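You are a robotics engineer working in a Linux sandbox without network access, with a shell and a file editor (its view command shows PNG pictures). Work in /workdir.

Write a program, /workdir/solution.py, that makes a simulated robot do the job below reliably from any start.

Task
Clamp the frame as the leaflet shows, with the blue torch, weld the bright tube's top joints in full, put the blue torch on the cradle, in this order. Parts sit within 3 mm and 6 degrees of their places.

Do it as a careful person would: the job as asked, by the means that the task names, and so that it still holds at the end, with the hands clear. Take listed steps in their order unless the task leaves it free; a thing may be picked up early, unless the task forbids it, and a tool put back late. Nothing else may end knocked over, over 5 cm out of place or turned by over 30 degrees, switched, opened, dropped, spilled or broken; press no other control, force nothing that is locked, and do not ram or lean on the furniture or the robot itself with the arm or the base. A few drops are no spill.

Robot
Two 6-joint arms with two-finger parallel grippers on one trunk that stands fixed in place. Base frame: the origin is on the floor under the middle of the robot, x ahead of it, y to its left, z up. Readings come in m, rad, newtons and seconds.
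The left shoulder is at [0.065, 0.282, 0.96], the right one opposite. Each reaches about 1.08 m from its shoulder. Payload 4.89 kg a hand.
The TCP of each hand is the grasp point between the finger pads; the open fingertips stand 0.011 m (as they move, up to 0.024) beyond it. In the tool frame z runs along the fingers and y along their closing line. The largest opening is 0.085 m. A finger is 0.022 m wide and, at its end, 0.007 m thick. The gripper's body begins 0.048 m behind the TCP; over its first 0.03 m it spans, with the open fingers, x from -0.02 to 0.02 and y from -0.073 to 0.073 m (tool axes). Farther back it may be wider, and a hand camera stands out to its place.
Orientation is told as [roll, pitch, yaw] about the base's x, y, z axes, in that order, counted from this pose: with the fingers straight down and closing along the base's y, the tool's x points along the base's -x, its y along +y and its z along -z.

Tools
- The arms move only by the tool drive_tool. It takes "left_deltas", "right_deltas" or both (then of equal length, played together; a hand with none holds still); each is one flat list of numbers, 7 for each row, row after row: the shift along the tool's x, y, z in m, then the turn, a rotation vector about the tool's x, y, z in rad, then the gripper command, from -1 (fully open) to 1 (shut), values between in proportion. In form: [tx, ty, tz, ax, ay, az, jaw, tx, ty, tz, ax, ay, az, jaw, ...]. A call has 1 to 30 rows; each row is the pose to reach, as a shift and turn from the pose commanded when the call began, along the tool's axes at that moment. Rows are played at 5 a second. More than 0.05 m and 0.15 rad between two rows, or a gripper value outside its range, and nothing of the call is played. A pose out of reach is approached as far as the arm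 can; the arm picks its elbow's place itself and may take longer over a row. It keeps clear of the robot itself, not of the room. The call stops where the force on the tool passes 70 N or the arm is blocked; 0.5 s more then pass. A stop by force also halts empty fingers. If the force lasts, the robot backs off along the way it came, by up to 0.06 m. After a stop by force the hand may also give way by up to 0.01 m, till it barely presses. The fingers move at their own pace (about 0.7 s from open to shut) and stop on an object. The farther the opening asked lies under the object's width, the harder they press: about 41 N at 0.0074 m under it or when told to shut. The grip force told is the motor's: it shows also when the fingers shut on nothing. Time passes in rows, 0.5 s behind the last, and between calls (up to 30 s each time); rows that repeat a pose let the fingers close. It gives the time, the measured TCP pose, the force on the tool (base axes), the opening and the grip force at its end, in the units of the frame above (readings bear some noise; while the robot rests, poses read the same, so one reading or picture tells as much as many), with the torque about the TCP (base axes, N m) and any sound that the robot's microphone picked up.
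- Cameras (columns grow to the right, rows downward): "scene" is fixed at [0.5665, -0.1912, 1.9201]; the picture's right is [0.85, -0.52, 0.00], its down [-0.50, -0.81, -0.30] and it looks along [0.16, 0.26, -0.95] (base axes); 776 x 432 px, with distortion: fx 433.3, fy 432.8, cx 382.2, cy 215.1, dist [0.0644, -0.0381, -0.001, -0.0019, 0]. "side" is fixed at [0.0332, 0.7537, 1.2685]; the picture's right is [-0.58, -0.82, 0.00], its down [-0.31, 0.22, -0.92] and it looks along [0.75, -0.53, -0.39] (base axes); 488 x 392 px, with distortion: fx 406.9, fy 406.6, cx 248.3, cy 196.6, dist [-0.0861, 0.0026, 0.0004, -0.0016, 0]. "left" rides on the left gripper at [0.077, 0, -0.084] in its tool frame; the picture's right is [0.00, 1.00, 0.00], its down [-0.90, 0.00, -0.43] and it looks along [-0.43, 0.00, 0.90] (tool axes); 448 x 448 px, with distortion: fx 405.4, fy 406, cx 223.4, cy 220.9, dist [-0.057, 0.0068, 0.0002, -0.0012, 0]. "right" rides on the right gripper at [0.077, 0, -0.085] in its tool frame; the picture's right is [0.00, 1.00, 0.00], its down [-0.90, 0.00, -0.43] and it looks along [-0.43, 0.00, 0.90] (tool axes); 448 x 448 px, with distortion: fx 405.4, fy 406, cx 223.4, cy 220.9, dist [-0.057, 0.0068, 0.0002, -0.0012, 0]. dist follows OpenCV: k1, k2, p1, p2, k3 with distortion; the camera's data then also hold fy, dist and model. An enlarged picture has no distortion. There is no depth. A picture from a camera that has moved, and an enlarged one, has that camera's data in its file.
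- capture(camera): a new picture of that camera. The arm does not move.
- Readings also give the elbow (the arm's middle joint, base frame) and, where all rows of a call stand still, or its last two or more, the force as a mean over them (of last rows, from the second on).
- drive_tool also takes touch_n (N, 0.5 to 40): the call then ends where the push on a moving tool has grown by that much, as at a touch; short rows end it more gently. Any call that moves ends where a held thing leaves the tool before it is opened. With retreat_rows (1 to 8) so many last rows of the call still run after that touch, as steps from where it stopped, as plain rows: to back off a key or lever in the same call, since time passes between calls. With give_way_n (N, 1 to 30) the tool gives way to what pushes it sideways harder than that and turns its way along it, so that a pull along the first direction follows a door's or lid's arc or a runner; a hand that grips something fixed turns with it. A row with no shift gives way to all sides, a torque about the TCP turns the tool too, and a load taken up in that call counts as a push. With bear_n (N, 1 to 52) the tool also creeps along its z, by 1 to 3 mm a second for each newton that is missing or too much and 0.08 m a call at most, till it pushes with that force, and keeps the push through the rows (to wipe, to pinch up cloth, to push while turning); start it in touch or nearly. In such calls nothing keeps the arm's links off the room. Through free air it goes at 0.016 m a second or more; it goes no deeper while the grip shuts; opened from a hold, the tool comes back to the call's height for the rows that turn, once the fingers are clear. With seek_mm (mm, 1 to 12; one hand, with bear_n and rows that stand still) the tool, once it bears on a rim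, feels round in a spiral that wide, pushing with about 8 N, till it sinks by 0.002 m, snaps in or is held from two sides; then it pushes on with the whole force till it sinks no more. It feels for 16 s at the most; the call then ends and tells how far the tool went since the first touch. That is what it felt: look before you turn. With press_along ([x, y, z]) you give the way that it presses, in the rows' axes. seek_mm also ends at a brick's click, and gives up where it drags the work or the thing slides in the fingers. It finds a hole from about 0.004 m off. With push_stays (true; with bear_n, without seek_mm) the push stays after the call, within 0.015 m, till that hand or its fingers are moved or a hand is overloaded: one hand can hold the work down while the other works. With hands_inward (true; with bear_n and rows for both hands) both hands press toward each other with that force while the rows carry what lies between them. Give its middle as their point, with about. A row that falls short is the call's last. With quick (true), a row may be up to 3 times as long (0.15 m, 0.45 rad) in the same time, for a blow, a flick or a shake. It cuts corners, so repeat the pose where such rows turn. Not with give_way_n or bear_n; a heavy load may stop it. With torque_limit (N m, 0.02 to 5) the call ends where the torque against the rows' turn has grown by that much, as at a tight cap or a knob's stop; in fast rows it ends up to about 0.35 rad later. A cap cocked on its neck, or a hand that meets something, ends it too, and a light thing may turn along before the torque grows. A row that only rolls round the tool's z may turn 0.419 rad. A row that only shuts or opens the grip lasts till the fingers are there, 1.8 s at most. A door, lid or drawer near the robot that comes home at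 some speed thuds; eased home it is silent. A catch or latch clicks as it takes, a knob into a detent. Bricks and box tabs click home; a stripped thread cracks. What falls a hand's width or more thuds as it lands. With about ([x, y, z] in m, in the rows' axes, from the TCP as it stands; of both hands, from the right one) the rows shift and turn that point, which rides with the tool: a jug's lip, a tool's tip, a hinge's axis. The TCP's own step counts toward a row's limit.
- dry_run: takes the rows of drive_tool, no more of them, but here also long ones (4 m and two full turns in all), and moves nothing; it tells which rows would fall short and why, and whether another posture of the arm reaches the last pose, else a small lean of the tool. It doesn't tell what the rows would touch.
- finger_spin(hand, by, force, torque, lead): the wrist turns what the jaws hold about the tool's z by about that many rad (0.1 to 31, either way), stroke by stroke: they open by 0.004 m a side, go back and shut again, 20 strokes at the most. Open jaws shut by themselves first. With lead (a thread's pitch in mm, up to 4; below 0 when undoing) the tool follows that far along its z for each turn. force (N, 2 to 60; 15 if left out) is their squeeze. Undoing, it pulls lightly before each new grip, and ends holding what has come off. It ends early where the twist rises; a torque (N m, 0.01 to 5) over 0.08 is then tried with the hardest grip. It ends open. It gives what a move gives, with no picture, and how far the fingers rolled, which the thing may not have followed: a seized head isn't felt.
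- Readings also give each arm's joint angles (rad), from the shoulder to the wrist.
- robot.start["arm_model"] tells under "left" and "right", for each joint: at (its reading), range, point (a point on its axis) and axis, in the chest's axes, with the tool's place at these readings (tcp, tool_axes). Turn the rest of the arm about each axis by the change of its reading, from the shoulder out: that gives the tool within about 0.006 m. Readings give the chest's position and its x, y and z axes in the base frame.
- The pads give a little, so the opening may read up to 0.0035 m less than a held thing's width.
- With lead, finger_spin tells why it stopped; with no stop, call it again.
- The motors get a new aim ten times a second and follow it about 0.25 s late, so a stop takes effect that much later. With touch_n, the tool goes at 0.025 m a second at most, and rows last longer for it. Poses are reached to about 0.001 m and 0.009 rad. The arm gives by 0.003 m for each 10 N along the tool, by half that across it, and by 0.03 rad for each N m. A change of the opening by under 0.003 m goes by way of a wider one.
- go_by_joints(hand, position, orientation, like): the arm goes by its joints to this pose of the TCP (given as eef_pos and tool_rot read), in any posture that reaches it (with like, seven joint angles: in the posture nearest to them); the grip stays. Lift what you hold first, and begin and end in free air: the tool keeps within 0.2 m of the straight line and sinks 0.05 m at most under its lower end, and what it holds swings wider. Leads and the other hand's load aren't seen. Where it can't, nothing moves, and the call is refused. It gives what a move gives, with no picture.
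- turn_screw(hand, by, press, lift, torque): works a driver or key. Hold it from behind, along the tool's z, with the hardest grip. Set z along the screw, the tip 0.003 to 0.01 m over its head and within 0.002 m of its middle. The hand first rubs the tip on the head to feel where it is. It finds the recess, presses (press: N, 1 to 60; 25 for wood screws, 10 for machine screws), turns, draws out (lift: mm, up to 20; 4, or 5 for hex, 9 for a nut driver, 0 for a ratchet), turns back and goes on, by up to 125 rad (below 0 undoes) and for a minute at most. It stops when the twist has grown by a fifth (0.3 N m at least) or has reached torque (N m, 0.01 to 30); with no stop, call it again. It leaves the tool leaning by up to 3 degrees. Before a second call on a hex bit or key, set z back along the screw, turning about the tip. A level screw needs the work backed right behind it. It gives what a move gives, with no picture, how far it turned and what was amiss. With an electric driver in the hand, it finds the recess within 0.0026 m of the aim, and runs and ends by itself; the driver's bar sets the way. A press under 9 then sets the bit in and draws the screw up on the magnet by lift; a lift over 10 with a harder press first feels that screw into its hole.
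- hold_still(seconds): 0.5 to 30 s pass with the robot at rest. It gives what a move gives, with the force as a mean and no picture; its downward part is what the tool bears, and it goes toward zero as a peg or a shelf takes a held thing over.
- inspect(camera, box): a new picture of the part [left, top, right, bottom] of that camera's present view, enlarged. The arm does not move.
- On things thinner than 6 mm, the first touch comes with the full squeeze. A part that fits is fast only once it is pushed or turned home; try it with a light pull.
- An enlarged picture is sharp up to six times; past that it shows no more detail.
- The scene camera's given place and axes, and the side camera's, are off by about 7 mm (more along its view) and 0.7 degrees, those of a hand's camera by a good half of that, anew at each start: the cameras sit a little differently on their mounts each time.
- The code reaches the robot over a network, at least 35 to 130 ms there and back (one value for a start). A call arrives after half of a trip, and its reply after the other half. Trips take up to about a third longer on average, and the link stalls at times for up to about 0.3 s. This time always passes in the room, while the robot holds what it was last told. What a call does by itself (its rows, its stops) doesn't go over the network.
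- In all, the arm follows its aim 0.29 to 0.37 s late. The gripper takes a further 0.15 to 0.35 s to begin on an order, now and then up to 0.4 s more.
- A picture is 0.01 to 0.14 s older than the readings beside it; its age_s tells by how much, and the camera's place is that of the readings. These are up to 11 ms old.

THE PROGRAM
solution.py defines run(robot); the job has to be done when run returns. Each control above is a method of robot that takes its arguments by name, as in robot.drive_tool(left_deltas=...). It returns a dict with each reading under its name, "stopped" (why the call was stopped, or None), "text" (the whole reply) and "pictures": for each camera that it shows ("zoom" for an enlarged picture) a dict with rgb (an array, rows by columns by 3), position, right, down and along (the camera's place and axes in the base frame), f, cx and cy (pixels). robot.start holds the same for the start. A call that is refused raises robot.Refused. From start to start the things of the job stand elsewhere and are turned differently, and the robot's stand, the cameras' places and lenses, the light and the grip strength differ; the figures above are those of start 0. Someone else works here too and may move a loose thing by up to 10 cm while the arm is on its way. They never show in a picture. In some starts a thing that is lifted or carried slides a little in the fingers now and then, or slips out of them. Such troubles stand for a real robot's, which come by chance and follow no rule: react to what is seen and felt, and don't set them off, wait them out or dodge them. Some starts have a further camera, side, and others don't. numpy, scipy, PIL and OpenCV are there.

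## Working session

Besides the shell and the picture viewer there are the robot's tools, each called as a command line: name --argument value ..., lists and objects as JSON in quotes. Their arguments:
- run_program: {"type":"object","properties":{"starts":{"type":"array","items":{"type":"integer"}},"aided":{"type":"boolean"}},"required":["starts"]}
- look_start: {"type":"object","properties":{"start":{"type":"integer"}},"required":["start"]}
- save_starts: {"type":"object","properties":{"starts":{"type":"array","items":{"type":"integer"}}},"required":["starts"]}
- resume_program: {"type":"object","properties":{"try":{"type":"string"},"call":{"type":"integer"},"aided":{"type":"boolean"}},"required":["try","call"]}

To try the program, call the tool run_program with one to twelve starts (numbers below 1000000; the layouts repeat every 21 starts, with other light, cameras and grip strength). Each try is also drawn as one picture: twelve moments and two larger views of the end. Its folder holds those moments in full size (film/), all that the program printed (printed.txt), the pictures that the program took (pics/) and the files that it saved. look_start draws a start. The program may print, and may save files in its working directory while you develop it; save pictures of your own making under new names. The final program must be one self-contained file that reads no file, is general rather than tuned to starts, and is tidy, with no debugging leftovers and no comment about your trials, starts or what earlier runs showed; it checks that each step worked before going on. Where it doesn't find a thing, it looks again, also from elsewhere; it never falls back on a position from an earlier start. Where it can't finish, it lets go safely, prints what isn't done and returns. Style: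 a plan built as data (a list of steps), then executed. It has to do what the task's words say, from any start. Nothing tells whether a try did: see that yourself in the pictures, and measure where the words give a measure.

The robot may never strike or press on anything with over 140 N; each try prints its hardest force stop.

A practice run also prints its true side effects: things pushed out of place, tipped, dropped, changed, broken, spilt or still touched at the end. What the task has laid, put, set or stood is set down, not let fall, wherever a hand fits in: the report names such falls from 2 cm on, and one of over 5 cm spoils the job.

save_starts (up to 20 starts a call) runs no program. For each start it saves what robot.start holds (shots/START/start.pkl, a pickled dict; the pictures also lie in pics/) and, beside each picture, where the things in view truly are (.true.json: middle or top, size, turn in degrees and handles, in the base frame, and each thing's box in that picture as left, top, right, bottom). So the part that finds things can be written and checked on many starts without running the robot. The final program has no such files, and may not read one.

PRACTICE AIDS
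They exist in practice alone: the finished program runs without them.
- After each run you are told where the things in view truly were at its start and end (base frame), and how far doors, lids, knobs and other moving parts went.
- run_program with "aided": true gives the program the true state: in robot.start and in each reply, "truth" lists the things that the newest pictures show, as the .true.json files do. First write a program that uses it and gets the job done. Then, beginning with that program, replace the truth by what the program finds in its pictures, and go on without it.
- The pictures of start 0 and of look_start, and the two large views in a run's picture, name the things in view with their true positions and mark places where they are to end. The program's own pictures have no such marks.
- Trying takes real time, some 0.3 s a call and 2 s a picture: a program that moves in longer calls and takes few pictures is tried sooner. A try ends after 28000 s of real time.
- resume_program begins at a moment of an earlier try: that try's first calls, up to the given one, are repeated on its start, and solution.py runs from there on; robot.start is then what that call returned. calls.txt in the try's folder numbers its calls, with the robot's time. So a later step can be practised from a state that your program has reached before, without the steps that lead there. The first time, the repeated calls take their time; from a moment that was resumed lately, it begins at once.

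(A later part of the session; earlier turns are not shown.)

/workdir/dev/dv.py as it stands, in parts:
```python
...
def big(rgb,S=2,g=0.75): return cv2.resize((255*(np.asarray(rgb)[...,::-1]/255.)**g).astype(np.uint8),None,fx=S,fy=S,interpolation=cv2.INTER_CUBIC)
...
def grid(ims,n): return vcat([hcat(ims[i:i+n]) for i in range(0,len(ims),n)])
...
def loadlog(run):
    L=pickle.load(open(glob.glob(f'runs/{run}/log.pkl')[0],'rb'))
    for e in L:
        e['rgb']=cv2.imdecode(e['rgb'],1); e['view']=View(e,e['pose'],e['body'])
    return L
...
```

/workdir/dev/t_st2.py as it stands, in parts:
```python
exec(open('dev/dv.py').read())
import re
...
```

run_program --starts '[110,111,112,113,114,115,116,117,118,119,120,121]'

```text
start 110: the program ran to its end; ended at 814 s after 357 calls; force stops 0; side effects: none; picture: runs/041_start110/film.png
truly, at the start (base frame, m): yellow nest middle [0.738, 0.28, 0.756], turned 155.0 degrees; yellow nest middle [0.807, 0.339, 0.756], turned -7.0 degrees; yellow nest middle [0.77, -0.17, 0.756], turned -124.0 degrees; yellow nest middle [0.78, -0.369, 0.756], turned -174.0 degrees; dark beam middle [0.847, 0.41, 0.752], turned -177.0 degrees; dark beam middle [0.954, 0.264, 0.752], turned -23.0 degrees; bright tube middle [0.99, 0.514, 0.752], turned 23.0 degrees; blue torch middle [0.925, -0.309, 0.806], turned -90.0 degrees; cradle top [0.925, -0.32, 0.813], turned -90.0 degrees; right fixture clamp lever middle [0.817, -0.163, 0.833], turned to 60.0 degrees (shut 0.0, open 60.0); right fixture clamp arm middle [0.817, -0.068, 0.861], turned to 80.0 degrees (shut -2.0, open 82.0)
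truly, at the end (base frame, m): yellow nest middle [0.767, 0.125, 0.776], turned -90.0 degrees; yellow nest middle [0.923, 0.125, 0.776], turned 90.0 degrees; yellow nest middle [0.767, -0.025, 0.776], turned -90.0 degrees; yellow nest middle [0.923, -0.025, 0.776], turned 90.0 degrees; dark beam middle [0.845, 0.125, 0.79], turned -180.0 degrees; dark beam middle [0.845, -0.025, 0.79], turned -1.0 degrees; bright tube middle [0.87, 0.049, 0.79], turned -91.0 degrees; blue torch middle [0.925, -0.308, 0.806], turned -90.0 degrees; cradle top [0.925, -0.32, 0.813], turned -90.0 degrees
truly, parts that move: right fixture clamp lever turns from 0 (shut) to 60 (open) degrees: 60 at the start, -0 to 60 on the way, 0 at the end; right fixture clamp arm turns from -2 (shut) to 82 (open) degrees: 80 at the start, 0 to 80 on the way, 0 at the end; left fixture clamp arm turns from -2 (shut) to 82 (open) degrees: 80 at the start, 0 to 80 on the way, 0 at the end; left fixture clamp lever turns from 0 (shut) to 60 (open) degrees: 60 at the start, -0 to 60 on the way, 0 at the end; blue torch trigger slides from 0 (shut) to 5 (open) mm: -0 at the start, -0 to -0 on the way, -0 at the end; orange welder switch turns from 0 (shut) to 90 (open) degrees: 90 at the start, 90 to 90 on the way, 90 at the end; orange welder dial turns from -120 (shut) to 120 (open) degrees: -0 at the start, -0 to -0 on the way, -0 at the end
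== end   call 357 t 814 real 1392

start 111: the program ran to its end; ended at 926 s after 407 calls; force stops 0; side effects: none; picture: runs/041_start111/film.png
truly, at the start (base frame, m): yellow nest middle [0.877, 0.407, 0.756], turned 106.0 degrees; yellow nest middle [0.791, 0.303, 0.756], turned -134.0 degrees; yellow nest middle [0.781, -0.186, 0.756], turned 6.0 degrees; yellow nest middle [0.832, -0.111, 0.756], turned 95.0 degrees; dark beam middle [0.915, 0.58, 0.752], turned -171.0 degrees; dark beam middle [0.79, 0.486, 0.752], turned 163.0 degrees; bright tube middle [0.745, 0.409, 0.752], turned 5.0 degrees; blue torch middle [0.925, -0.259, 0.806], turned -90.0 degrees; cradle top [0.925, -0.27, 0.813], turned -90.0 degrees; left fixture clamp lever middle [0.817, 0.313, 0.833], turned to 60.0 degrees (shut 0.0, open 60.0); left fixture clamp arm middle [0.817, 0.218, 0.861], turned to 80.0 degrees (shut -2.0, open 82.0); right fixture clamp lever middle [0.817, -0.113, 0.833], turned to 60.0 degrees (shut 0.0, open 60.0); right fixture clamp arm middle [0.817, -0.018, 0.861], turned to 80.0 degrees (shut -2.0, open 82.0); blue torch trigger middle [0.925, -0.24, 0.853], slid to -0.0 (shut 0.0, open 0.005)
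truly, at the end (base frame, m): yellow nest middle [0.923, 0.175, 0.776], turned 90.0 degrees; yellow nest middle [0.767, 0.025, 0.776], turned -90.0 degrees; yellow nest middle [0.767, 0.175, 0.776], turned -90.0 degrees; yellow nest middle [0.923, 0.025, 0.776], turned 89.0 degrees; dark beam middle [0.844, 0.176, 0.79], turned 180.0 degrees; dark beam middle [0.845, 0.025, 0.79], turned 179.0 degrees; bright tube middle [0.871, 0.101, 0.79], turned -90.0 degrees; blue torch middle [0.925, -0.258, 0.806], turned -90.0 degrees; cradle top [0.925, -0.27, 0.813], turned -90.0 degrees
truly, parts that move: left fixture clamp lever turns from 0 (shut) to 60 (open) degrees: 60 at the start, -0 to 60 on the way, 0 at the end; left fixture clamp arm turns from -2 (shut) to 82 (open) degrees: 80 at the start, 0 to 80 on the way, 0 at the end; right fixture clamp lever turns from 0 (shut) to 60 (open) degrees: 60 at the start, -0 to 60 on the way, 0 at the end; right fixture clamp arm turns from -2 (shut) to 82 (open) degrees: 80 at the start, 0 to 80 on the way, 0 at the end; blue torch trigger slides from 0 (shut) to 5 (open) mm: -0 at the start, -0 to -0 on the way, -0 at the end; orange welder switch turns from 0 (shut) to 90 (open) degrees: 90 at the start, 90 to 90 on the way, 90 at the end; orange welder dial turns from -120 (shut) to 120 (open) degrees: -0 at the start, -0 to -0 on the way, -0 at the end
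== end   call 407 t 926 real 1554

start 112: the program ran to its end; ended at 903 s after 354 calls; force stops 0; side effects: none; picture: runs/041_start112/film.png
truly, at the start (base frame, m): yellow nest middle [0.68, 0.191, 0.757], turned -3.0 degrees; yellow nest middle [0.753, -0.205, 0.756], turned 70.0 degrees; yellow nest middle [0.846, -0.263, 0.756], turned 6.0 degrees; yellow nest middle [0.732, -0.297, 0.756], turned 61.0 degrees; dark beam middle [0.934, 0.477, 0.752], turned 34.0 degrees; dark beam middle [0.84, 0.277, 0.752], turned -108.0 degrees; bright tube middle [0.697, 0.319, 0.752], turned -83.0 degrees; blue torch middle [0.925, -0.359, 0.806], turned -90.0 degrees; cradle top [0.925, -0.37, 0.813], turned -90.0 degrees; left fixture clamp arm middle [0.817, 0.118, 0.861], turned to 80.0 degrees (shut -2.0, open 82.0); left fixture clamp lever middle [0.817, 0.213, 0.833], turned to 60.0 degrees (shut 0.0, open 60.0); right fixture clamp lever middle [0.817, -0.213, 0.833], turned to 60.0 degrees (shut 0.0, open 60.0); right fixture clamp arm middle [0.817, -0.118, 0.861], turned to 80.0 degrees (shut -2.0, open 82.0); blue torch trigger middle [0.925, -0.34, 0.853], slid to -0.0 (shut 0.0, open 0.005)
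truly, at the end (base frame, m): yellow nest middle [0.923, 0.075, 0.776], turned 90.0 degrees; yellow nest middle [0.767, -0.075, 0.776], turned -90.0 degrees; yellow nest middle [0.767, 0.075, 0.776], turned -90.0 degrees; yellow nest middle [0.923, -0.075, 0.776], turned 90.0 degrees; dark beam middle [0.845, 0.075, 0.79], turned 0.0 degrees; dark beam middle [0.845, -0.075, 0.79], turned 0.0 degrees; bright tube middle [0.87, 0.001, 0.79], turned -90.0 degrees; blue torch middle [0.925, -0.357, 0.806], turned -90.0 degrees; cradle top [0.925, -0.37, 0.813], turned -90.0 degrees
truly, parts that move: left fixture clamp arm turns from -2 (shut) to 82 (open) degrees: 80 at the start, 0 to 80 on the way, 0 at the end; left fixture clamp lever turns from 0 (shut) to 60 (open) degrees: 60 at the start, -0 to 60 on the way, 0 at the end; right fixture clamp lever turns from 0 (shut) to 60 (open) degrees: 60 at the start, -0 to 60 on the way, 0 at the end; right fixture clamp arm turns from -2 (shut) to 82 (open) degrees: 80 at the start, 0 to 80 on the way, 0 at the end; blue torch trigger slides from 0 (shut) to 5 (open) mm: -0 at the start, -0 to -0 on the way, -0 at the end; orange welder switch turns from 0 (shut) to 90 (open) degrees: 90 at the start, 90 to 90 on the way, 90 at the end; orange welder dial turns from -120 (shut) to 120 (open) degrees: -0 at the start, -0 to -0 on the way, -0 at the end
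== end   call 354 t 903 real 1439

start 113: the program ran to its end; ended at 880 s after 365 calls; force stops 0; side effects: none; picture: runs/041_start113/film.png
truly, at the start (base frame, m): yellow nest middle [0.895, 0.311, 0.756], turned -116.0 degrees; yellow nest middle [0.632, 0.117, 0.756], turned 7.0 degrees; yellow nest middle [0.705, -0.261, 0.756], turned -126.0 degrees; yellow nest middle [0.789, -0.359, 0.756], turned -6.0 degrees; dark beam middle [0.737, 0.354, 0.752], turned -175.0 degrees; dark beam middle [0.844, 0.465, 0.752], turned 143.0 degrees; bright tube middle [0.753, 0.252, 0.752], turned -178.0 degrees; blue torch middle [0.925, -0.309, 0.806], turned -90.0 degrees; cradle top [0.925, -0.32, 0.813], turned -90.0 degrees; left fixture clamp arm middle [0.817, 0.168, 0.861], turned to 80.0 degrees (shut -2.0, open 82.0); left fixture clamp lever middle [0.817, 0.263, 0.833], turned to 60.0 degrees (shut 0.0, open 60.0); right fixture clamp lever middle [0.817, -0.163, 0.833], turned to 60.0 degrees (shut 0.0, open 60.0); right fixture clamp arm middle [0.817, -0.068, 0.861], turned to 80.0 degrees (shut -2.0, open 82.0); blue torch trigger middle [0.925, -0.29, 0.853], slid to -0.0 (shut 0.0, open 0.005)
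truly, at the end (base frame, m): yellow nest middle [0.767, -0.025, 0.776], turned -90.0 degrees; yellow nest middle [0.923, 0.125, 0.776], turned 90.0 degrees; yellow nest middle [0.923, -0.025, 0.776], turned 90.0 degrees; yellow nest middle [0.767, 0.125, 0.776], turned -90.0 degrees; dark beam middle [0.845, -0.025, 0.79], turned -180.0 degrees; dark beam middle [0.844, 0.126, 0.79], turned -180.0 degrees; bright tube middle [0.87, 0.05, 0.79], turned 90.0 degrees; blue torch middle [0.926, -0.309, 0.806], turned -90.0 degrees; cradle top [0.925, -0.32, 0.813], turned -90.0 degrees
truly, parts that move: left fixture clamp arm turns from -2 (shut) to 82 (open) degrees: 80 at the start, 0 to 80 on the way, 0 at the end; left fixture clamp lever turns from 0 (shut) to 60 (open) degrees: 60 at the start, -0 to 60 on the way, 0 at the end; right fixture clamp lever turns from 0 (shut) to 60 (open) degrees: 60 at the start, -0 to 60 on the way, 0 at the end; right fixture clamp arm turns from -2 (shut) to 82 (open) degrees: 80 at the start, 0 to 80 on the way, 0 at the end; blue torch trigger slides from 0 (shut) to 5 (open) mm: -0 at the start, -0 to -0 on the way, -0 at the end; orange welder switch turns from 0 (shut) to 90 (open) degrees: 90 at the start, 90 to 90 on the way, 90 at the end; orange welder dial turns from -120 (shut) to 120 (open) degrees: -0 at the start, -0 to -0 on the way, -0 at the end
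== end   call 365 t 880 real 1439

start 114: the program ran to its end; ended at 787 s after 349 calls; force stops 0; side effects: none; picture: runs/041_start114/film.png
truly, at the start (base frame, m): yellow nest middle [0.676, 0.232, 0.757], turned 0.0 degrees; yellow nest middle [0.676, 0.142, 0.757], turned 0.0 degrees; yellow nest middle [0.656, -0.232, 0.756], turned -108.0 degrees; yellow nest middle [0.835, -0.19, 0.756], turned 104.0 degrees; dark beam middle [0.905, 0.372, 0.752], turned -156.0 degrees; dark beam middle [0.762, 0.513, 0.752], turned 97.0 degrees; bright tube middle [0.72, 0.337, 0.752], turned -159.0 degrees; blue torch middle [0.925, -0.259, 0.806], turned -90.0 degrees; cradle top [0.925, -0.27, 0.813], turned -90.0 degrees; right fixture clamp lever middle [0.817, -0.113, 0.833], turned to 60.0 degrees (shut 0.0, open 60.0); right fixture clamp arm middle [0.817, -0.018, 0.861], turned to 80.0 degrees (shut -2.0, open 82.0); left fixture clamp arm middle [0.817, 0.218, 0.861], turned to 80.0 degrees (shut -2.0, open 82.0); blue torch trigger middle [0.925, -0.24, 0.853], slid to -0.0 (shut 0.0, open 0.005); left fixture clamp lever middle [0.817, 0.313, 0.833], turned to 60.0 degrees (shut 0.0, open 60.0)
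truly, at the end (base frame, m): yellow nest middle [0.923, 0.175, 0.776], turned 90.0 degrees; yellow nest middle [0.767, 0.175, 0.776], turned -90.0 degrees; yellow nest middle [0.768, 0.025, 0.776], turned -90.0 degrees; yellow nest middle [0.923, 0.025, 0.776], turned 90.0 degrees; dark beam middle [0.845, 0.025, 0.79], turned -180.0 degrees; dark beam middle [0.845, 0.175, 0.79], turned 0.0 degrees; bright tube middle [0.87, 0.1, 0.79], turned -90.0 degrees; blue torch middle [0.925, -0.258, 0.806], turned -90.0 degrees; cradle top [0.925, -0.27, 0.813], turned -90.0 degrees
truly, parts that move: right fixture clamp lever turns from 0 (shut) to 60 (open) degrees: 60 at the start, -0 to 60 on the way, 0 at the end; right fixture clamp arm turns from -2 (shut) to 82 (open) degrees: 80 at the start, 0 to 80 on the way, 0 at the end; left fixture clamp arm turns from -2 (shut) to 82 (open) degrees: 80 at the start, 0 to 80 on the way, 0 at the end; blue torch trigger slides from 0 (shut) to 5 (open) mm: -0 at the start, -0 to -0 on the way, -0 at the end; left fixture clamp lever turns from 0 (shut) to 60 (open) degrees: 60 at the start, -0 to 60 on the way, 0 at the end; orange welder switch turns from 0 (shut) to 90 (open) degrees: 90 at the start, 90 to 90 on the way, 90 at the end; orange welder dial turns from -120 (shut) to 120 (open) degrees: -0 at the start, -0 to -0 on the way, -0 at the end
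== end   call 349 t 787 real 1354

start 115: the program ran to its end; ended at 1051 s after 428 calls; force stops 0; side effects: none; picture: runs/041_start115/film.png
truly, at the start (base frame, m): yellow nest middle [0.712, 0.259, 0.754], turned 1.0 degrees; yellow nest middle [0.992, 0.233, 0.756], turned -170.0 degrees; yellow nest middle [0.899, 0.349, 0.756], turned -11.0 degrees; yellow nest middle [0.787, -0.17, 0.756], turned 156.0 degrees; dark beam middle [0.982, 0.533, 0.752], turned 162.0 degrees; dark beam middle [0.974, 0.425, 0.752], turned -9.0 degrees; bright tube middle [0.761, 0.387, 0.752], turned 9.0 degrees; blue torch middle [0.925, -0.259, 0.806], turned -90.0 degrees; cradle top [0.925, -0.27, 0.813], turned -90.0 degrees; left fixture clamp arm middle [0.817, 0.218, 0.861], turned to 80.0 degrees (shut -2.0, open 82.0); left fixture clamp lever middle [0.817, 0.313, 0.833], turned to 60.0 degrees (shut 0.0, open 60.0); right fixture clamp lever middle [0.817, -0.113, 0.833], turned to 60.0 degrees (shut 0.0, open 60.0); right fixture clamp arm middle [0.817, -0.018, 0.861], turned to 80.0 degrees (shut -2.0, open 82.0); blue torch trigger middle [0.925, -0.24, 0.853], slid to -0.0 (shut 0.0, open 0.005)
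truly, at the end (base frame, m): yellow nest middle [0.767, 0.025, 0.776], turned -90.0 degrees; yellow nest middle [0.923, 0.175, 0.776], turned 90.0 degrees; yellow nest middle [0.767, 0.175, 0.776], turned -90.0 degrees; yellow nest middle [0.922, 0.025, 0.776], turned 90.0 degrees; dark beam middle [0.845, 0.175, 0.79], turned 0.0 degrees; dark beam middle [0.844, 0.025, 0.79], turned 180.0 degrees; bright tube middle [0.87, 0.1, 0.79], turned -90.0 degrees; blue torch middle [0.925, -0.258, 0.806], turned -90.0 degrees; cradle top [0.925, -0.27, 0.813], turned -90.0 degrees
truly, parts that move: left fixture clamp arm turns from -2 (shut) to 82 (open) degrees: 80 at the start, 0 to 80 on the way, 0 at the end; left fixture clamp lever turns from 0 (shut) to 60 (open) degrees: 60 at the start, -0 to 60 on the way, 0 at the end; right fixture clamp lever turns from 0 (shut) to 60 (open) degrees: 60 at the start, -0 to 60 on the way, 0 at the end; right fixture clamp arm turns from -2 (shut) to 82 (open) degrees: 80 at the start, 0 to 80 on the way, 0 at the end; blue torch trigger slides from 0 (shut) to 5 (open) mm: -0 at the start, -0 to -0 on the way, -0 at the end; orange welder switch turns from 0 (shut) to 90 (open) degrees: 90 at the start, 90 to 90 on the way, 90 at the end; orange welder dial turns from -120 (shut) to 120 (open) degrees: -0 at the start, -0 to -0 on the way, -0 at the end
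seat the far right nest: the nest is not where it was seen
seat the far right nest: the nest cannot be put in its place as it is held
== end   call 428 t 1051 real 1685

start 116: the program ran to its end; ended at 1003 s after 420 calls; force stops 0; side effects: none; picture: runs/041_start116/film.png
truly, at the start (base frame, m): yellow nest middle [0.684, 0.209, 0.754], turned 115.0 degrees; yellow nest middle [0.799, 0.237, 0.756], turned 10.0 degrees; yellow nest middle [0.635, -0.296, 0.756], turned -1.0 degrees; yellow nest middle [0.85, -0.245, 0.756], turned 175.0 degrees; dark beam middle [0.95, 0.241, 0.752], turned -169.0 degrees; dark beam middle [0.956, 0.325, 0.752], turned 10.0 degrees; bright tube middle [0.765, 0.432, 0.752], turned -121.0 degrees; blue torch middle [0.925, -0.359, 0.806], turned -90.0 degrees; cradle top [0.925, -0.37, 0.813], turned -90.0 degrees; left fixture clamp lever middle [0.817, 0.213, 0.833], turned to 60.0 degrees (shut 0.0, open 60.0); left fixture clamp arm middle [0.817, 0.118, 0.861], turned to 80.0 degrees (shut -2.0, open 82.0); right fixture clamp arm middle [0.817, -0.118, 0.861], turned to 80.0 degrees (shut -2.0, open 82.0); right fixture clamp lever middle [0.817, -0.213, 0.833], turned to 60.0 degrees (shut 0.0, open 60.0)
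truly, at the end (base frame, m): yellow nest middle [0.767, 0.075, 0.776], turned -90.0 degrees; yellow nest middle [0.923, 0.075, 0.776], turned 90.0 degrees; yellow nest middle [0.923, -0.075, 0.776], turned 90.0 degrees; yellow nest middle [0.767, -0.075, 0.776], turned -90.0 degrees; dark beam middle [0.846, -0.076, 0.79], turned 0.0 degrees; dark beam middle [0.846, 0.075, 0.79], turned -180.0 degrees; bright tube middle [0.87, 0.001, 0.79], turned -90.0 degrees; blue torch middle [0.926, -0.357, 0.806], turned -90.0 degrees; cradle top [0.925, -0.37, 0.813], turned -90.0 degrees
truly, parts that move: left fixture clamp lever turns from 0 (shut) to 60 (open) degrees: 60 at the start, -0 to 60 on the way, 0 at the end; left fixture clamp arm turns from -2 (shut) to 82 (open) degrees: 80 at the start, 0 to 80 on the way, 0 at the end; right fixture clamp arm turns from -2 (shut) to 82 (open) degrees: 80 at the start, 0 to 80 on the way, 0 at the end; right fixture clamp lever turns from 0 (shut) to 60 (open) degrees: 60 at the start, -0 to 60 on the way, 0 at the end; blue torch trigger slides from 0 (shut) to 5 (open) mm: -0 at the start, -0 to -0 on the way, -0 at the end; orange welder switch turns from 0 (shut) to 90 (open) degrees: 90 at the start, 90 to 90 on the way, 90 at the end; orange welder dial turns from -120 (shut) to 120 (open) degrees: -0 at the start, -0 to -0 on the way, -0 at the end
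== end   call 420 t 1003 real 1601

start 117: the program ran to its end; ended at 893 s after 375 calls; force stops 0; side effects: none; picture: runs/041_start117/film.png
truly, at the start (base frame, m): yellow nest middle [0.654, 0.344, 0.756], turned 108.0 degrees; yellow nest middle [0.634, -0.051, 0.754], turned 35.0 degrees; yellow nest middle [0.75, -0.242, 0.756], turned -101.0 degrees; yellow nest middle [0.812, -0.361, 0.756], turned -152.0 degrees; dark beam middle [0.906, 0.192, 0.752], turned 174.0 degrees; dark beam middle [0.955, 0.458, 0.752], turned 74.0 degrees; bright tube middle [0.741, 0.234, 0.752], turned 54.0 degrees; blue torch middle [0.925, -0.359, 0.806], turned -90.0 degrees; cradle top [0.925, -0.37, 0.813], turned -90.0 degrees; left fixture clamp lever middle [0.817, 0.213, 0.833], turned to 60.0 degrees (shut 0.0, open 60.0); left fixture clamp arm middle [0.817, 0.118, 0.861], turned to 80.0 degrees (shut -2.0, open 82.0); right fixture clamp lever middle [0.817, -0.213, 0.833], turned to 60.0 degrees (shut 0.0, open 60.0); blue torch trigger middle [0.925, -0.34, 0.853], slid to -0.0 (shut 0.0, open 0.005); right fixture clamp arm middle [0.817, -0.118, 0.861], turned to 80.0 degrees (shut -2.0, open 82.0)
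truly, at the end (base frame, m): yellow nest middle [0.923, 0.075, 0.776], turned 90.0 degrees; yellow nest middle [0.767, -0.075, 0.776], turned -90.0 degrees; yellow nest middle [0.767, 0.075, 0.776], turned -90.0 degrees; yellow nest middle [0.923, -0.075, 0.776], turned 90.0 degrees; dark beam middle [0.845, 0.075, 0.79], turned 0.0 degrees; dark beam middle [0.846, -0.075, 0.79], turned 0.0 degrees; bright tube middle [0.87, 0.001, 0.79], turned -90.0 degrees; blue torch middle [0.925, -0.358, 0.806], turned -90.0 degrees; cradle top [0.925, -0.37, 0.813], turned -90.0 degrees
truly, parts that move: left fixture clamp lever turns from 0 (shut) to 60 (open) degrees: 60 at the start, -0 to 60 on the way, 0 at the end; left fixture clamp arm turns from -2 (shut) to 82 (open) degrees: 80 at the start, 0 to 80 on the way, 0 at the end; right fixture clamp lever turns from 0 (shut) to 60 (open) degrees: 60 at the start, -0 to 60 on the way, 0 at the end; blue torch trigger slides from 0 (shut) to 5 (open) mm: -0 at the start, -0 to 1.3 on the way, -0 at the end; right fixture clamp arm turns from -2 (shut) to 82 (open) degrees: 80 at the start, 0 to 80 on the way, 0 at the end; orange welder switch turns from 0 (shut) to 90 (open) degrees: 90 at the start, 90 to 90 on the way, 90 at the end; orange welder dial turns from -120 (shut) to 120 (open) degrees: -0 at the start, -0 to -0 on the way, -0 at the end
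== end   call 375 t 893 real 1496

start 118: the program ran to its end; ended at 1080 s after 449 calls; force stops 0; side effects: none; picture: runs/041_start118/film.png
truly, at the start (base frame, m): yellow nest middle [0.643, 0.198, 0.754], turned -56.0 degrees; yellow nest middle [0.749, -0.25, 0.756], turned -143.0 degrees; yellow nest middle [0.854, -0.231, 0.756], turned 49.0 degrees; yellow nest middle [0.714, -0.379, 0.756], turned -123.0 degrees; dark beam middle [0.9, 0.282, 0.752], turned -151.0 degrees; dark beam middle [0.894, 0.429, 0.752], turned 22.0 degrees; bright tube middle [0.743, 0.338, 0.752], turned -88.0 degrees; blue torch middle [0.925, -0.359, 0.806], turned -90.0 degrees; cradle top [0.925, -0.37, 0.813], turned -90.0 degrees; right fixture clamp lever middle [0.817, -0.213, 0.833], turned to 60.0 degrees (shut 0.0, open 60.0); left fixture clamp arm middle [0.817, 0.118, 0.861], turned to 80.0 degrees (shut -2.0, open 82.0); right fixture clamp arm middle [0.817, -0.118, 0.861], turned to 80.0 degrees (shut -2.0, open 82.0); left fixture clamp lever middle [0.817, 0.213, 0.833], turned to 60.0 degrees (shut 0.0, open 60.0); blue torch trigger middle [0.925, -0.34, 0.853], slid to -0.0 (shut 0.0, open 0.005)
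truly, at the end (base frame, m): yellow nest middle [0.768, -0.075, 0.776], turned -90.0 degrees; yellow nest middle [0.923, -0.075, 0.776], turned 90.0 degrees; yellow nest middle [0.767, 0.075, 0.776], turned -90.0 degrees; yellow nest middle [0.923, 0.075, 0.776], turned 90.0 degrees; dark beam middle [0.845, -0.075, 0.79], turned 0.0 degrees; dark beam middle [0.845, 0.075, 0.79], turned 0.0 degrees; bright tube middle [0.87, -0.001, 0.79], turned -90.0 degrees; blue torch middle [0.926, -0.358, 0.806], turned -90.0 degrees; cradle top [0.925, -0.37, 0.813], turned -90.0 degrees
truly, parts that move: right fixture clamp lever turns from 0 (shut) to 60 (open) degrees: 60 at the start, -0 to 60 on the way, 0 at the end; left fixture clamp arm turns from -2 (shut) to 82 (open) degrees: 80 at the start, 0 to 80 on the way, 0 at the end; right fixture clamp arm turns from -2 (shut) to 82 (open) degrees: 80 at the start, 0 to 80 on the way, 0 at the end; left fixture clamp lever turns from 0 (shut) to 60 (open) degrees: 60 at the start, -0 to 60 on the way, 0 at the end; blue torch trigger slides from 0 (shut) to 5 (open) mm: -0 at the start, -0 to -0 on the way, -0 at the end; orange welder switch turns from 0 (shut) to 90 (open) degrees: 90 at the start, 90 to 90 on the way, 90 at the end; orange welder dial turns from -120 (shut) to 120 (open) degrees: -0 at the start, -0 to -0 on the way, -0 at the end
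seat the far right nest: stopped in row 10 (left hand): the held thing left the tool; the commanded pose is now the measured one
seat the near left nest: stopped in row 9 (right hand): the held thing left the tool; the commanded pose is now the measured one
seat the near right nest: stopped in row 5 (left hand): the held thing left the tool; the commanded pose is now the measured one
== end   call 449 t 1080 real 1770

start 119: the program ran to its end; ended at 814 s after 346 calls; force stops 0; side effects: none; picture: runs/041_start119/film.png
truly, at the start (base frame, m): yellow nest middle [0.676, 0.232, 0.757], turned 0.0 degrees; yellow nest middle [0.636, 0.141, 0.757], turned 88.0 degrees; yellow nest middle [0.837, -0.294, 0.756], turned -82.0 degrees; yellow nest middle [0.797, -0.182, 0.756], turned -82.0 degrees; dark beam middle [0.903, 0.317, 0.752], turned 155.0 degrees; dark beam middle [0.897, 0.511, 0.752], turned 106.0 degrees; bright tube middle [0.7, 0.36, 0.752], turned 177.0 degrees; blue torch middle [0.925, -0.259, 0.806], turned -90.0 degrees; cradle top [0.925, -0.27, 0.813], turned -90.0 degrees; left fixture clamp arm middle [0.817, 0.218, 0.861], turned to 80.0 degrees (shut -2.0, open 82.0); left fixture clamp lever middle [0.817, 0.313, 0.833], turned to 60.0 degrees (shut 0.0, open 60.0); right fixture clamp lever middle [0.817, -0.113, 0.833], turned to 60.0 degrees (shut 0.0, open 60.0); right fixture clamp arm middle [0.817, -0.018, 0.861], turned to 80.0 degrees (shut -2.0, open 82.0); blue torch trigger middle [0.925, -0.24, 0.853], slid to -0.0 (shut 0.0, open 0.005)
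truly, at the end (base frame, m): yellow nest middle [0.923, 0.025, 0.776], turned 90.0 degrees; yellow nest middle [0.922, 0.175, 0.776], turned 90.0 degrees; yellow nest middle [0.767, 0.025, 0.776], turned -90.0 degrees; yellow nest middle [0.767, 0.175, 0.776], turned -90.0 degrees; dark beam middle [0.845, 0.025, 0.79], turned 0.0 degrees; dark beam middle [0.845, 0.175, 0.79], turned 0.0 degrees; bright tube middle [0.87, 0.101, 0.79], turned 90.0 degrees; blue torch middle [0.925, -0.258, 0.806], turned -90.0 degrees; cradle top [0.925, -0.27, 0.813], turned -90.0 degrees
truly, parts that move: left fixture clamp arm turns from -2 (shut) to 82 (open) degrees: 80 at the start, 0 to 80 on the way, 0 at the end; left fixture clamp lever turns from 0 (shut) to 60 (open) degrees: 60 at the start, -0 to 60 on the way, 0 at the end; right fixture clamp lever turns from 0 (shut) to 60 (open) degrees: 60 at the start, -0 to 60 on the way, 0 at the end; right fixture clamp arm turns from -2 (shut) to 82 (open) degrees: 80 at the start, 0 to 80 on the way, 0 at the end; blue torch trigger slides from 0 (shut) to 5 (open) mm: -0 at the start, -0 to 0.7 on the way, -0 at the end; orange welder switch turns from 0 (shut) to 90 (open) degrees: 90 at the start, 90 to 90 on the way, 90 at the end; orange welder dial turns from -120 (shut) to 120 (open) degrees: -0 at the start, -0 to -0 on the way, -0 at the end
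== end   call 346 t 814 real 1354

start 120: the program ran to its end; ended at 886 s after 375 calls; force stops 0; side effects: none; picture: runs/041_start120/film.png
truly, at the start (base frame, m): yellow nest middle [0.637, 0.111, 0.757], turned 92.0 degrees; yellow nest middle [0.806, 0.279, 0.756], turned 64.0 degrees; yellow nest middle [0.741, -0.226, 0.756], turned -140.0 degrees; yellow nest middle [0.817, -0.36, 0.756], turned 56.0 degrees; dark beam middle [1.047, 0.158, 0.752], turned -88.0 degrees; dark beam middle [0.875, 0.426, 0.752], turned 140.0 degrees; bright tube middle [0.684, 0.308, 0.752], turned -156.0 degrees; blue torch middle [0.925, -0.359, 0.806], turned -90.0 degrees; cradle top [0.925, -0.37, 0.813], turned -90.0 degrees; right fixture clamp lever middle [0.817, -0.213, 0.833], turned to 60.0 degrees (shut 0.0, open 60.0); blue torch trigger middle [0.925, -0.34, 0.853], slid to -0.0 (shut 0.0, open 0.005); right fixture clamp arm middle [0.817, -0.118, 0.861], turned to 80.0 degrees (shut -2.0, open 82.0); left fixture clamp arm middle [0.817, 0.118, 0.861], turned to 80.0 degrees (shut -2.0, open 82.0); left fixture clamp lever middle [0.817, 0.213, 0.833], turned to 60.0 degrees (shut 0.0, open 60.0)
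truly, at the end (base frame, m): yellow nest middle [0.767, 0.075, 0.776], turned -90.0 degrees; yellow nest middle [0.923, 0.075, 0.776], turned 90.0 degrees; yellow nest middle [0.767, -0.075, 0.776], turned -90.0 degrees; yellow nest middle [0.923, -0.075, 0.776], turned 90.0 degrees; dark beam middle [0.844, 0.075, 0.79], turned 0.0 degrees; dark beam middle [0.845, -0.075, 0.79], turned 180.0 degrees; bright tube middle [0.87, 0.0, 0.79], turned -91.0 degrees; blue torch middle [0.926, -0.357, 0.806], turned -90.0 degrees; cradle top [0.925, -0.37, 0.813], turned -90.0 degrees
truly, parts that move: right fixture clamp lever turns from 0 (shut) to 60 (open) degrees: 60 at the start, -0 to 60 on the way, 0 at the end; blue torch trigger slides from 0 (shut) to 5 (open) mm: -0 at the start, -0 to -0 on the way, -0 at the end; right fixture clamp arm turns from -2 (shut) to 82 (open) degrees: 80 at the start, 0 to 80 on the way, 0 at the end; left fixture clamp arm turns from -2 (shut) to 82 (open) degrees: 80 at the start, 0 to 80 on the way, 0 at the end; left fixture clamp lever turns from 0 (shut) to 60 (open) degrees: 60 at the start, -0 to 60 on the way, 0 at the end; orange welder switch turns from 0 (shut) to 90 (open) degrees: 90 at the start, 90 to 90 on the way, 90 at the end; orange welder dial turns from -120 (shut) to 120 (open) degrees: -0 at the start, -0 to -0 on the way, -0 at the end
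== end   call 375 t 886 real 1522

start 121: the program ran to its end; ended at 823 s after 345 calls; force stops 0; side effects: none; picture: runs/041_start121/film.png
truly, at the start (base frame, m): yellow nest middle [0.975, 0.225, 0.756], turned -86.0 degrees; yellow nest middle [0.676, -0.008, 0.757], turned 0.0 degrees; yellow nest middle [0.71, -0.204, 0.756], turned -177.0 degrees; yellow nest middle [0.767, -0.367, 0.756], turned 107.0 degrees; dark beam middle [1.019, 0.28, 0.752], turned -2.0 degrees; dark beam middle [0.889, 0.394, 0.752], turned -32.0 degrees; bright tube middle [0.797, 0.209, 0.752], turned -91.0 degrees; blue torch middle [0.925, -0.409, 0.806], turned -90.0 degrees; cradle top [0.925, -0.42, 0.813], turned -90.0 degrees; right fixture clamp lever middle [0.817, -0.263, 0.833], turned to 60.0 degrees (shut 0.0, open 60.0); right fixture clamp arm middle [0.817, -0.168, 0.861], turned to 80.0 degrees (shut -2.0, open 82.0); blue torch trigger middle [0.925, -0.39, 0.853], slid to -0.0 (shut 0.0, open 0.005)
truly, at the end (base frame, m): yellow nest middle [0.767, 0.025, 0.776], turned -90.0 degrees; yellow nest middle [0.923, 0.025, 0.776], turned 90.0 degrees; yellow nest middle [0.767, -0.125, 0.776], turned -90.0 degrees; yellow nest middle [0.923, -0.125, 0.776], turned 90.0 degrees; dark beam middle [0.845, -0.125, 0.79], turned 0.0 degrees; dark beam middle [0.845, 0.025, 0.79], turned 0.0 degrees; bright tube middle [0.871, -0.05, 0.79], turned -90.0 degrees; blue torch middle [0.925, -0.408, 0.806], turned -90.0 degrees; cradle top [0.925, -0.42, 0.813], turned -90.0 degrees
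truly, parts that move: right fixture clamp lever turns from 0 (shut) to 60 (open) degrees: 60 at the start, -0 to 60 on the way, 0 at the end; right fixture clamp arm turns from -2 (shut) to 82 (open) degrees: 80 at the start, 0 to 80 on the way, 0 at the end; blue torch trigger slides from 0 (shut) to 5 (open) mm: -0 at the start, -0 to -0 on the way, -0 at the end; left fixture clamp arm turns from -2 (shut) to 82 (open) degrees: 80 at the start, 0 to 80 on the way, 0 at the end; left fixture clamp lever turns from 0 (shut) to 60 (open) degrees: 60 at the start, -0 to 60 on the way, 0 at the end; orange welder switch turns from 0 (shut) to 90 (open) degrees: 90 at the start, 90 to 90 on the way, 90 at the end; orange welder dial turns from -120 (shut) to 120 (open) degrees: -0 at the start, -0 to -0 on the way, -0 at the end
== end   call 345 t 823 real 1406
```

```bash
cd /workdir && timeout 300 python3 dev/t_beads.py 041 && for d in runs/041_start*; do echo $d $(grep "  bead\|  slid" $d/trace.txt | sed 's/np.float64//g; s/np.False_/F/; s/  */ /g' | awk '{ if ($1=="slid") {sub(/\[ /,"["); split($0,a," "); printf "%s %s %s | ", a[2],a[3],a[4]} else printf "%s || ", $0}'); done
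```

```text
runs/041_start110 [-0.31 0.35 -0.56 | [0.04 -0.07 0.14 | bead 1 ([], F) 112 || [-0.19 0.24 -0.33 | [-0.81 -0.05 -0.51 | bead -1 ([], F) 121 ||
runs/041_start111 [-0.6 -0.05 -0.48 | [0.48 -0.04 0.29 | bead 1 ([], F) 119 || [-0.65 -0.2 -0.39 | [-1.06 -0.03 -0.47 | bead -1 ([((4.75), (9.75))], F) 128 || [0.27 -0.1 0.08 | [-0.79 -0.11 -0.45 | bead -1 ([], F) 137 ||
runs/041_start112 [-0.15 0.06 -0.26 | [0.11 0.1 0.11 | bead 1 ([], F) 106 || [0.99 0.35 0.79 | [-0.14 0. -0.14 | bead -1 ([], F) 115 ||
runs/041_start113 [-0.67 0.23 -0.66 | [0.56 -0.01 0.36 | bead 1 ([], F) 114 || [-0.71 0.06 -0.48 | [-0.51 -0.04 -0.32 | bead -1 ([], F) 123 ||
runs/041_start114 [-0.33 -0.25 -0.16 | [0.3 0.18 0.05 | bead 1 ([], F) 110 || [-0.7 -0.02 -0.49 | [0.53 0.03 0.24 | bead -1 ([], F) 119 ||
runs/041_start115 [0.16 0.13 0.11 | [0.48 -0.08 0.32 | bead 1 ([], F) 133 || [0.14 -0.04 0.04 | [0.08 -0.07 0.01 | bead -1 ([], F) 142 ||
runs/041_start116 [0.12 -0.12 -0.02 | [0.05 0. 0.02 | bead 1 ([], F) 129 || [-0.62 -0.16 -0.4 | [0.01 -0.03 -0.01 | bead -1 ([], F) 138 ||
runs/041_start117 [0.49 -0.02 0.31 | [0.08 -0.01 0.06 | bead 1 ([], F) 115 || [0.29 0.23 0.18 | [-0.11 -0.03 -0.07 | bead -1 ([], F) 124 ||
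runs/041_start118 [0.02 0.04 -0.14 | [0.2 0.06 0.17 | bead 1 ([], F) 141 || [-0.43 0.62 -0.08 | [0.14 -0.15 0.08 | bead -1 ([], F) 150 ||
runs/041_start119 [-1.21 0.04 -0.72 | [0.51 0.03 0.28 | bead 1 ([], F) 108 || [-0.33 0.06 -0.37 | [-0.26 -0.16 0.06 | bead -1 ([], F) 117 ||
runs/041_start120 slide left 41.0 [202.97 157.67 -19.76 0. -0.01 92.13] [171.06 208.48 -19.76 0. -0.01 122.13] [ 36.71 10.01 26.77 -2.84 -167.03 32.47] || over False 27.6 | [0.37 0.19 0.01 | [0.12 0.04 0.09 | bead 1 ([], F) 115 || [0.03 0.32 -0.21 | [0.21 0.04 0.09 | bead -1 ([], F) 124 ||
runs/041_start121 [0.19 0.18 0.16 | [-0.03 0.07 0.03 | bead 1 ([], F) 108 || [0.16 -0.24 0.15 | [-0.13 -0.07 -0.1 | bead -1 ([], F) 117 ||
```

View /workdir/m1.png

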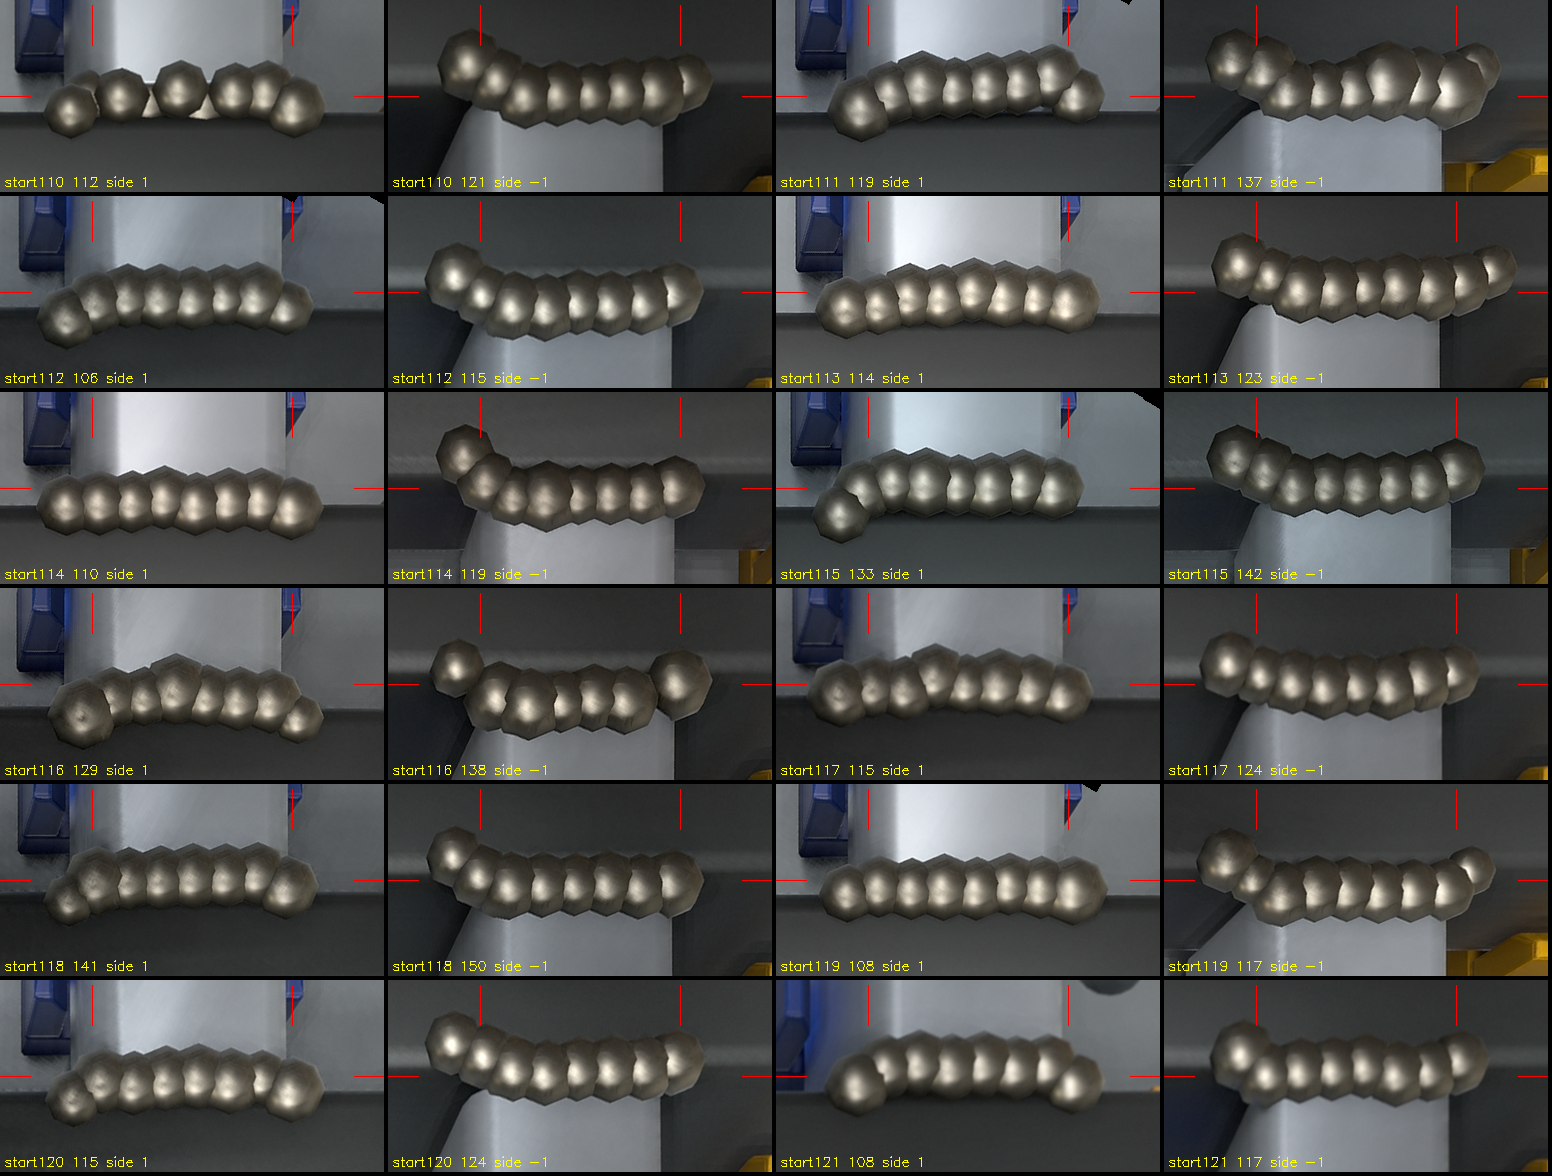

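```bash
cd /workdir && cat > dev/t_pick.py <<'E'
exec(open('dev/dv.py').read())
ims=[]
for run,n in eval(sys.argv[1]):
    L=pickle.load(open(f'runs/{run}/log.pkl','rb')); im=big(cv2.imdecode(L[n]['rgb'],1),1.15,.7); cv2.putText(im,f"{run} {n}",(4,16),0,.5,(0,255,255),1); ims.append(im)
cv2.imwrite('m1.png',grid(ims,3))
E
timeout 200 python3 dev/t_pick.py "[('041_start110',112),('041_start110',121),('041_start111',119),('041_start111',128),('041_start111',137),('038_start96',122)]"; grep -h "joints\|  start" runs/041_start11[01]/trace.txt
```

```text
== 11 find the joints   call 270 view 97 t 604 real 976
  joints 0.88 [-0.85  0.44  0.08 -1.   -0.09 -0.44] [0.09 0.21 0.47 0.59 0.44 0.21]
  start [-0.61  0.72 -1.28  0.29  0.28 -0.09] [ 0.    0.    0.    5.24 -6.82 74.87] [ 0.1 -0.4  2.3]
  start [-0.85 -0.61 -1.25 -0.17  0.17 -0.25] [ 0.  0.  0.  0.  0. 75.] [0.2 0.4 1.6]
== 11 find the joints   call 289 view 104 t 664 real 1026
  joints 0.85 [ 0.63 -0.34  0.18 -0.84 -0.28  0.07] [0.09 0.21 0.47 0.61 0.44 0.21]
  start [ 0.14  0.02 -1.72  0.08  0.36  0.  ] [ 0.    0.    0.    4.19 -7.25 59.9 ] [-0.4  0.3  0.5]
  start [-1.27  0.93  0.37  0.23  0.08  0.08] [ 0.  0.  0.  0.  0. 60.] [1.  0.5 1.7]
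  start [-0.81  0.69  0.43  0.1  -0.    0.16] [ 0.  0.  0.  0.  0. 60.] [0.4 1.1 0.2]
```

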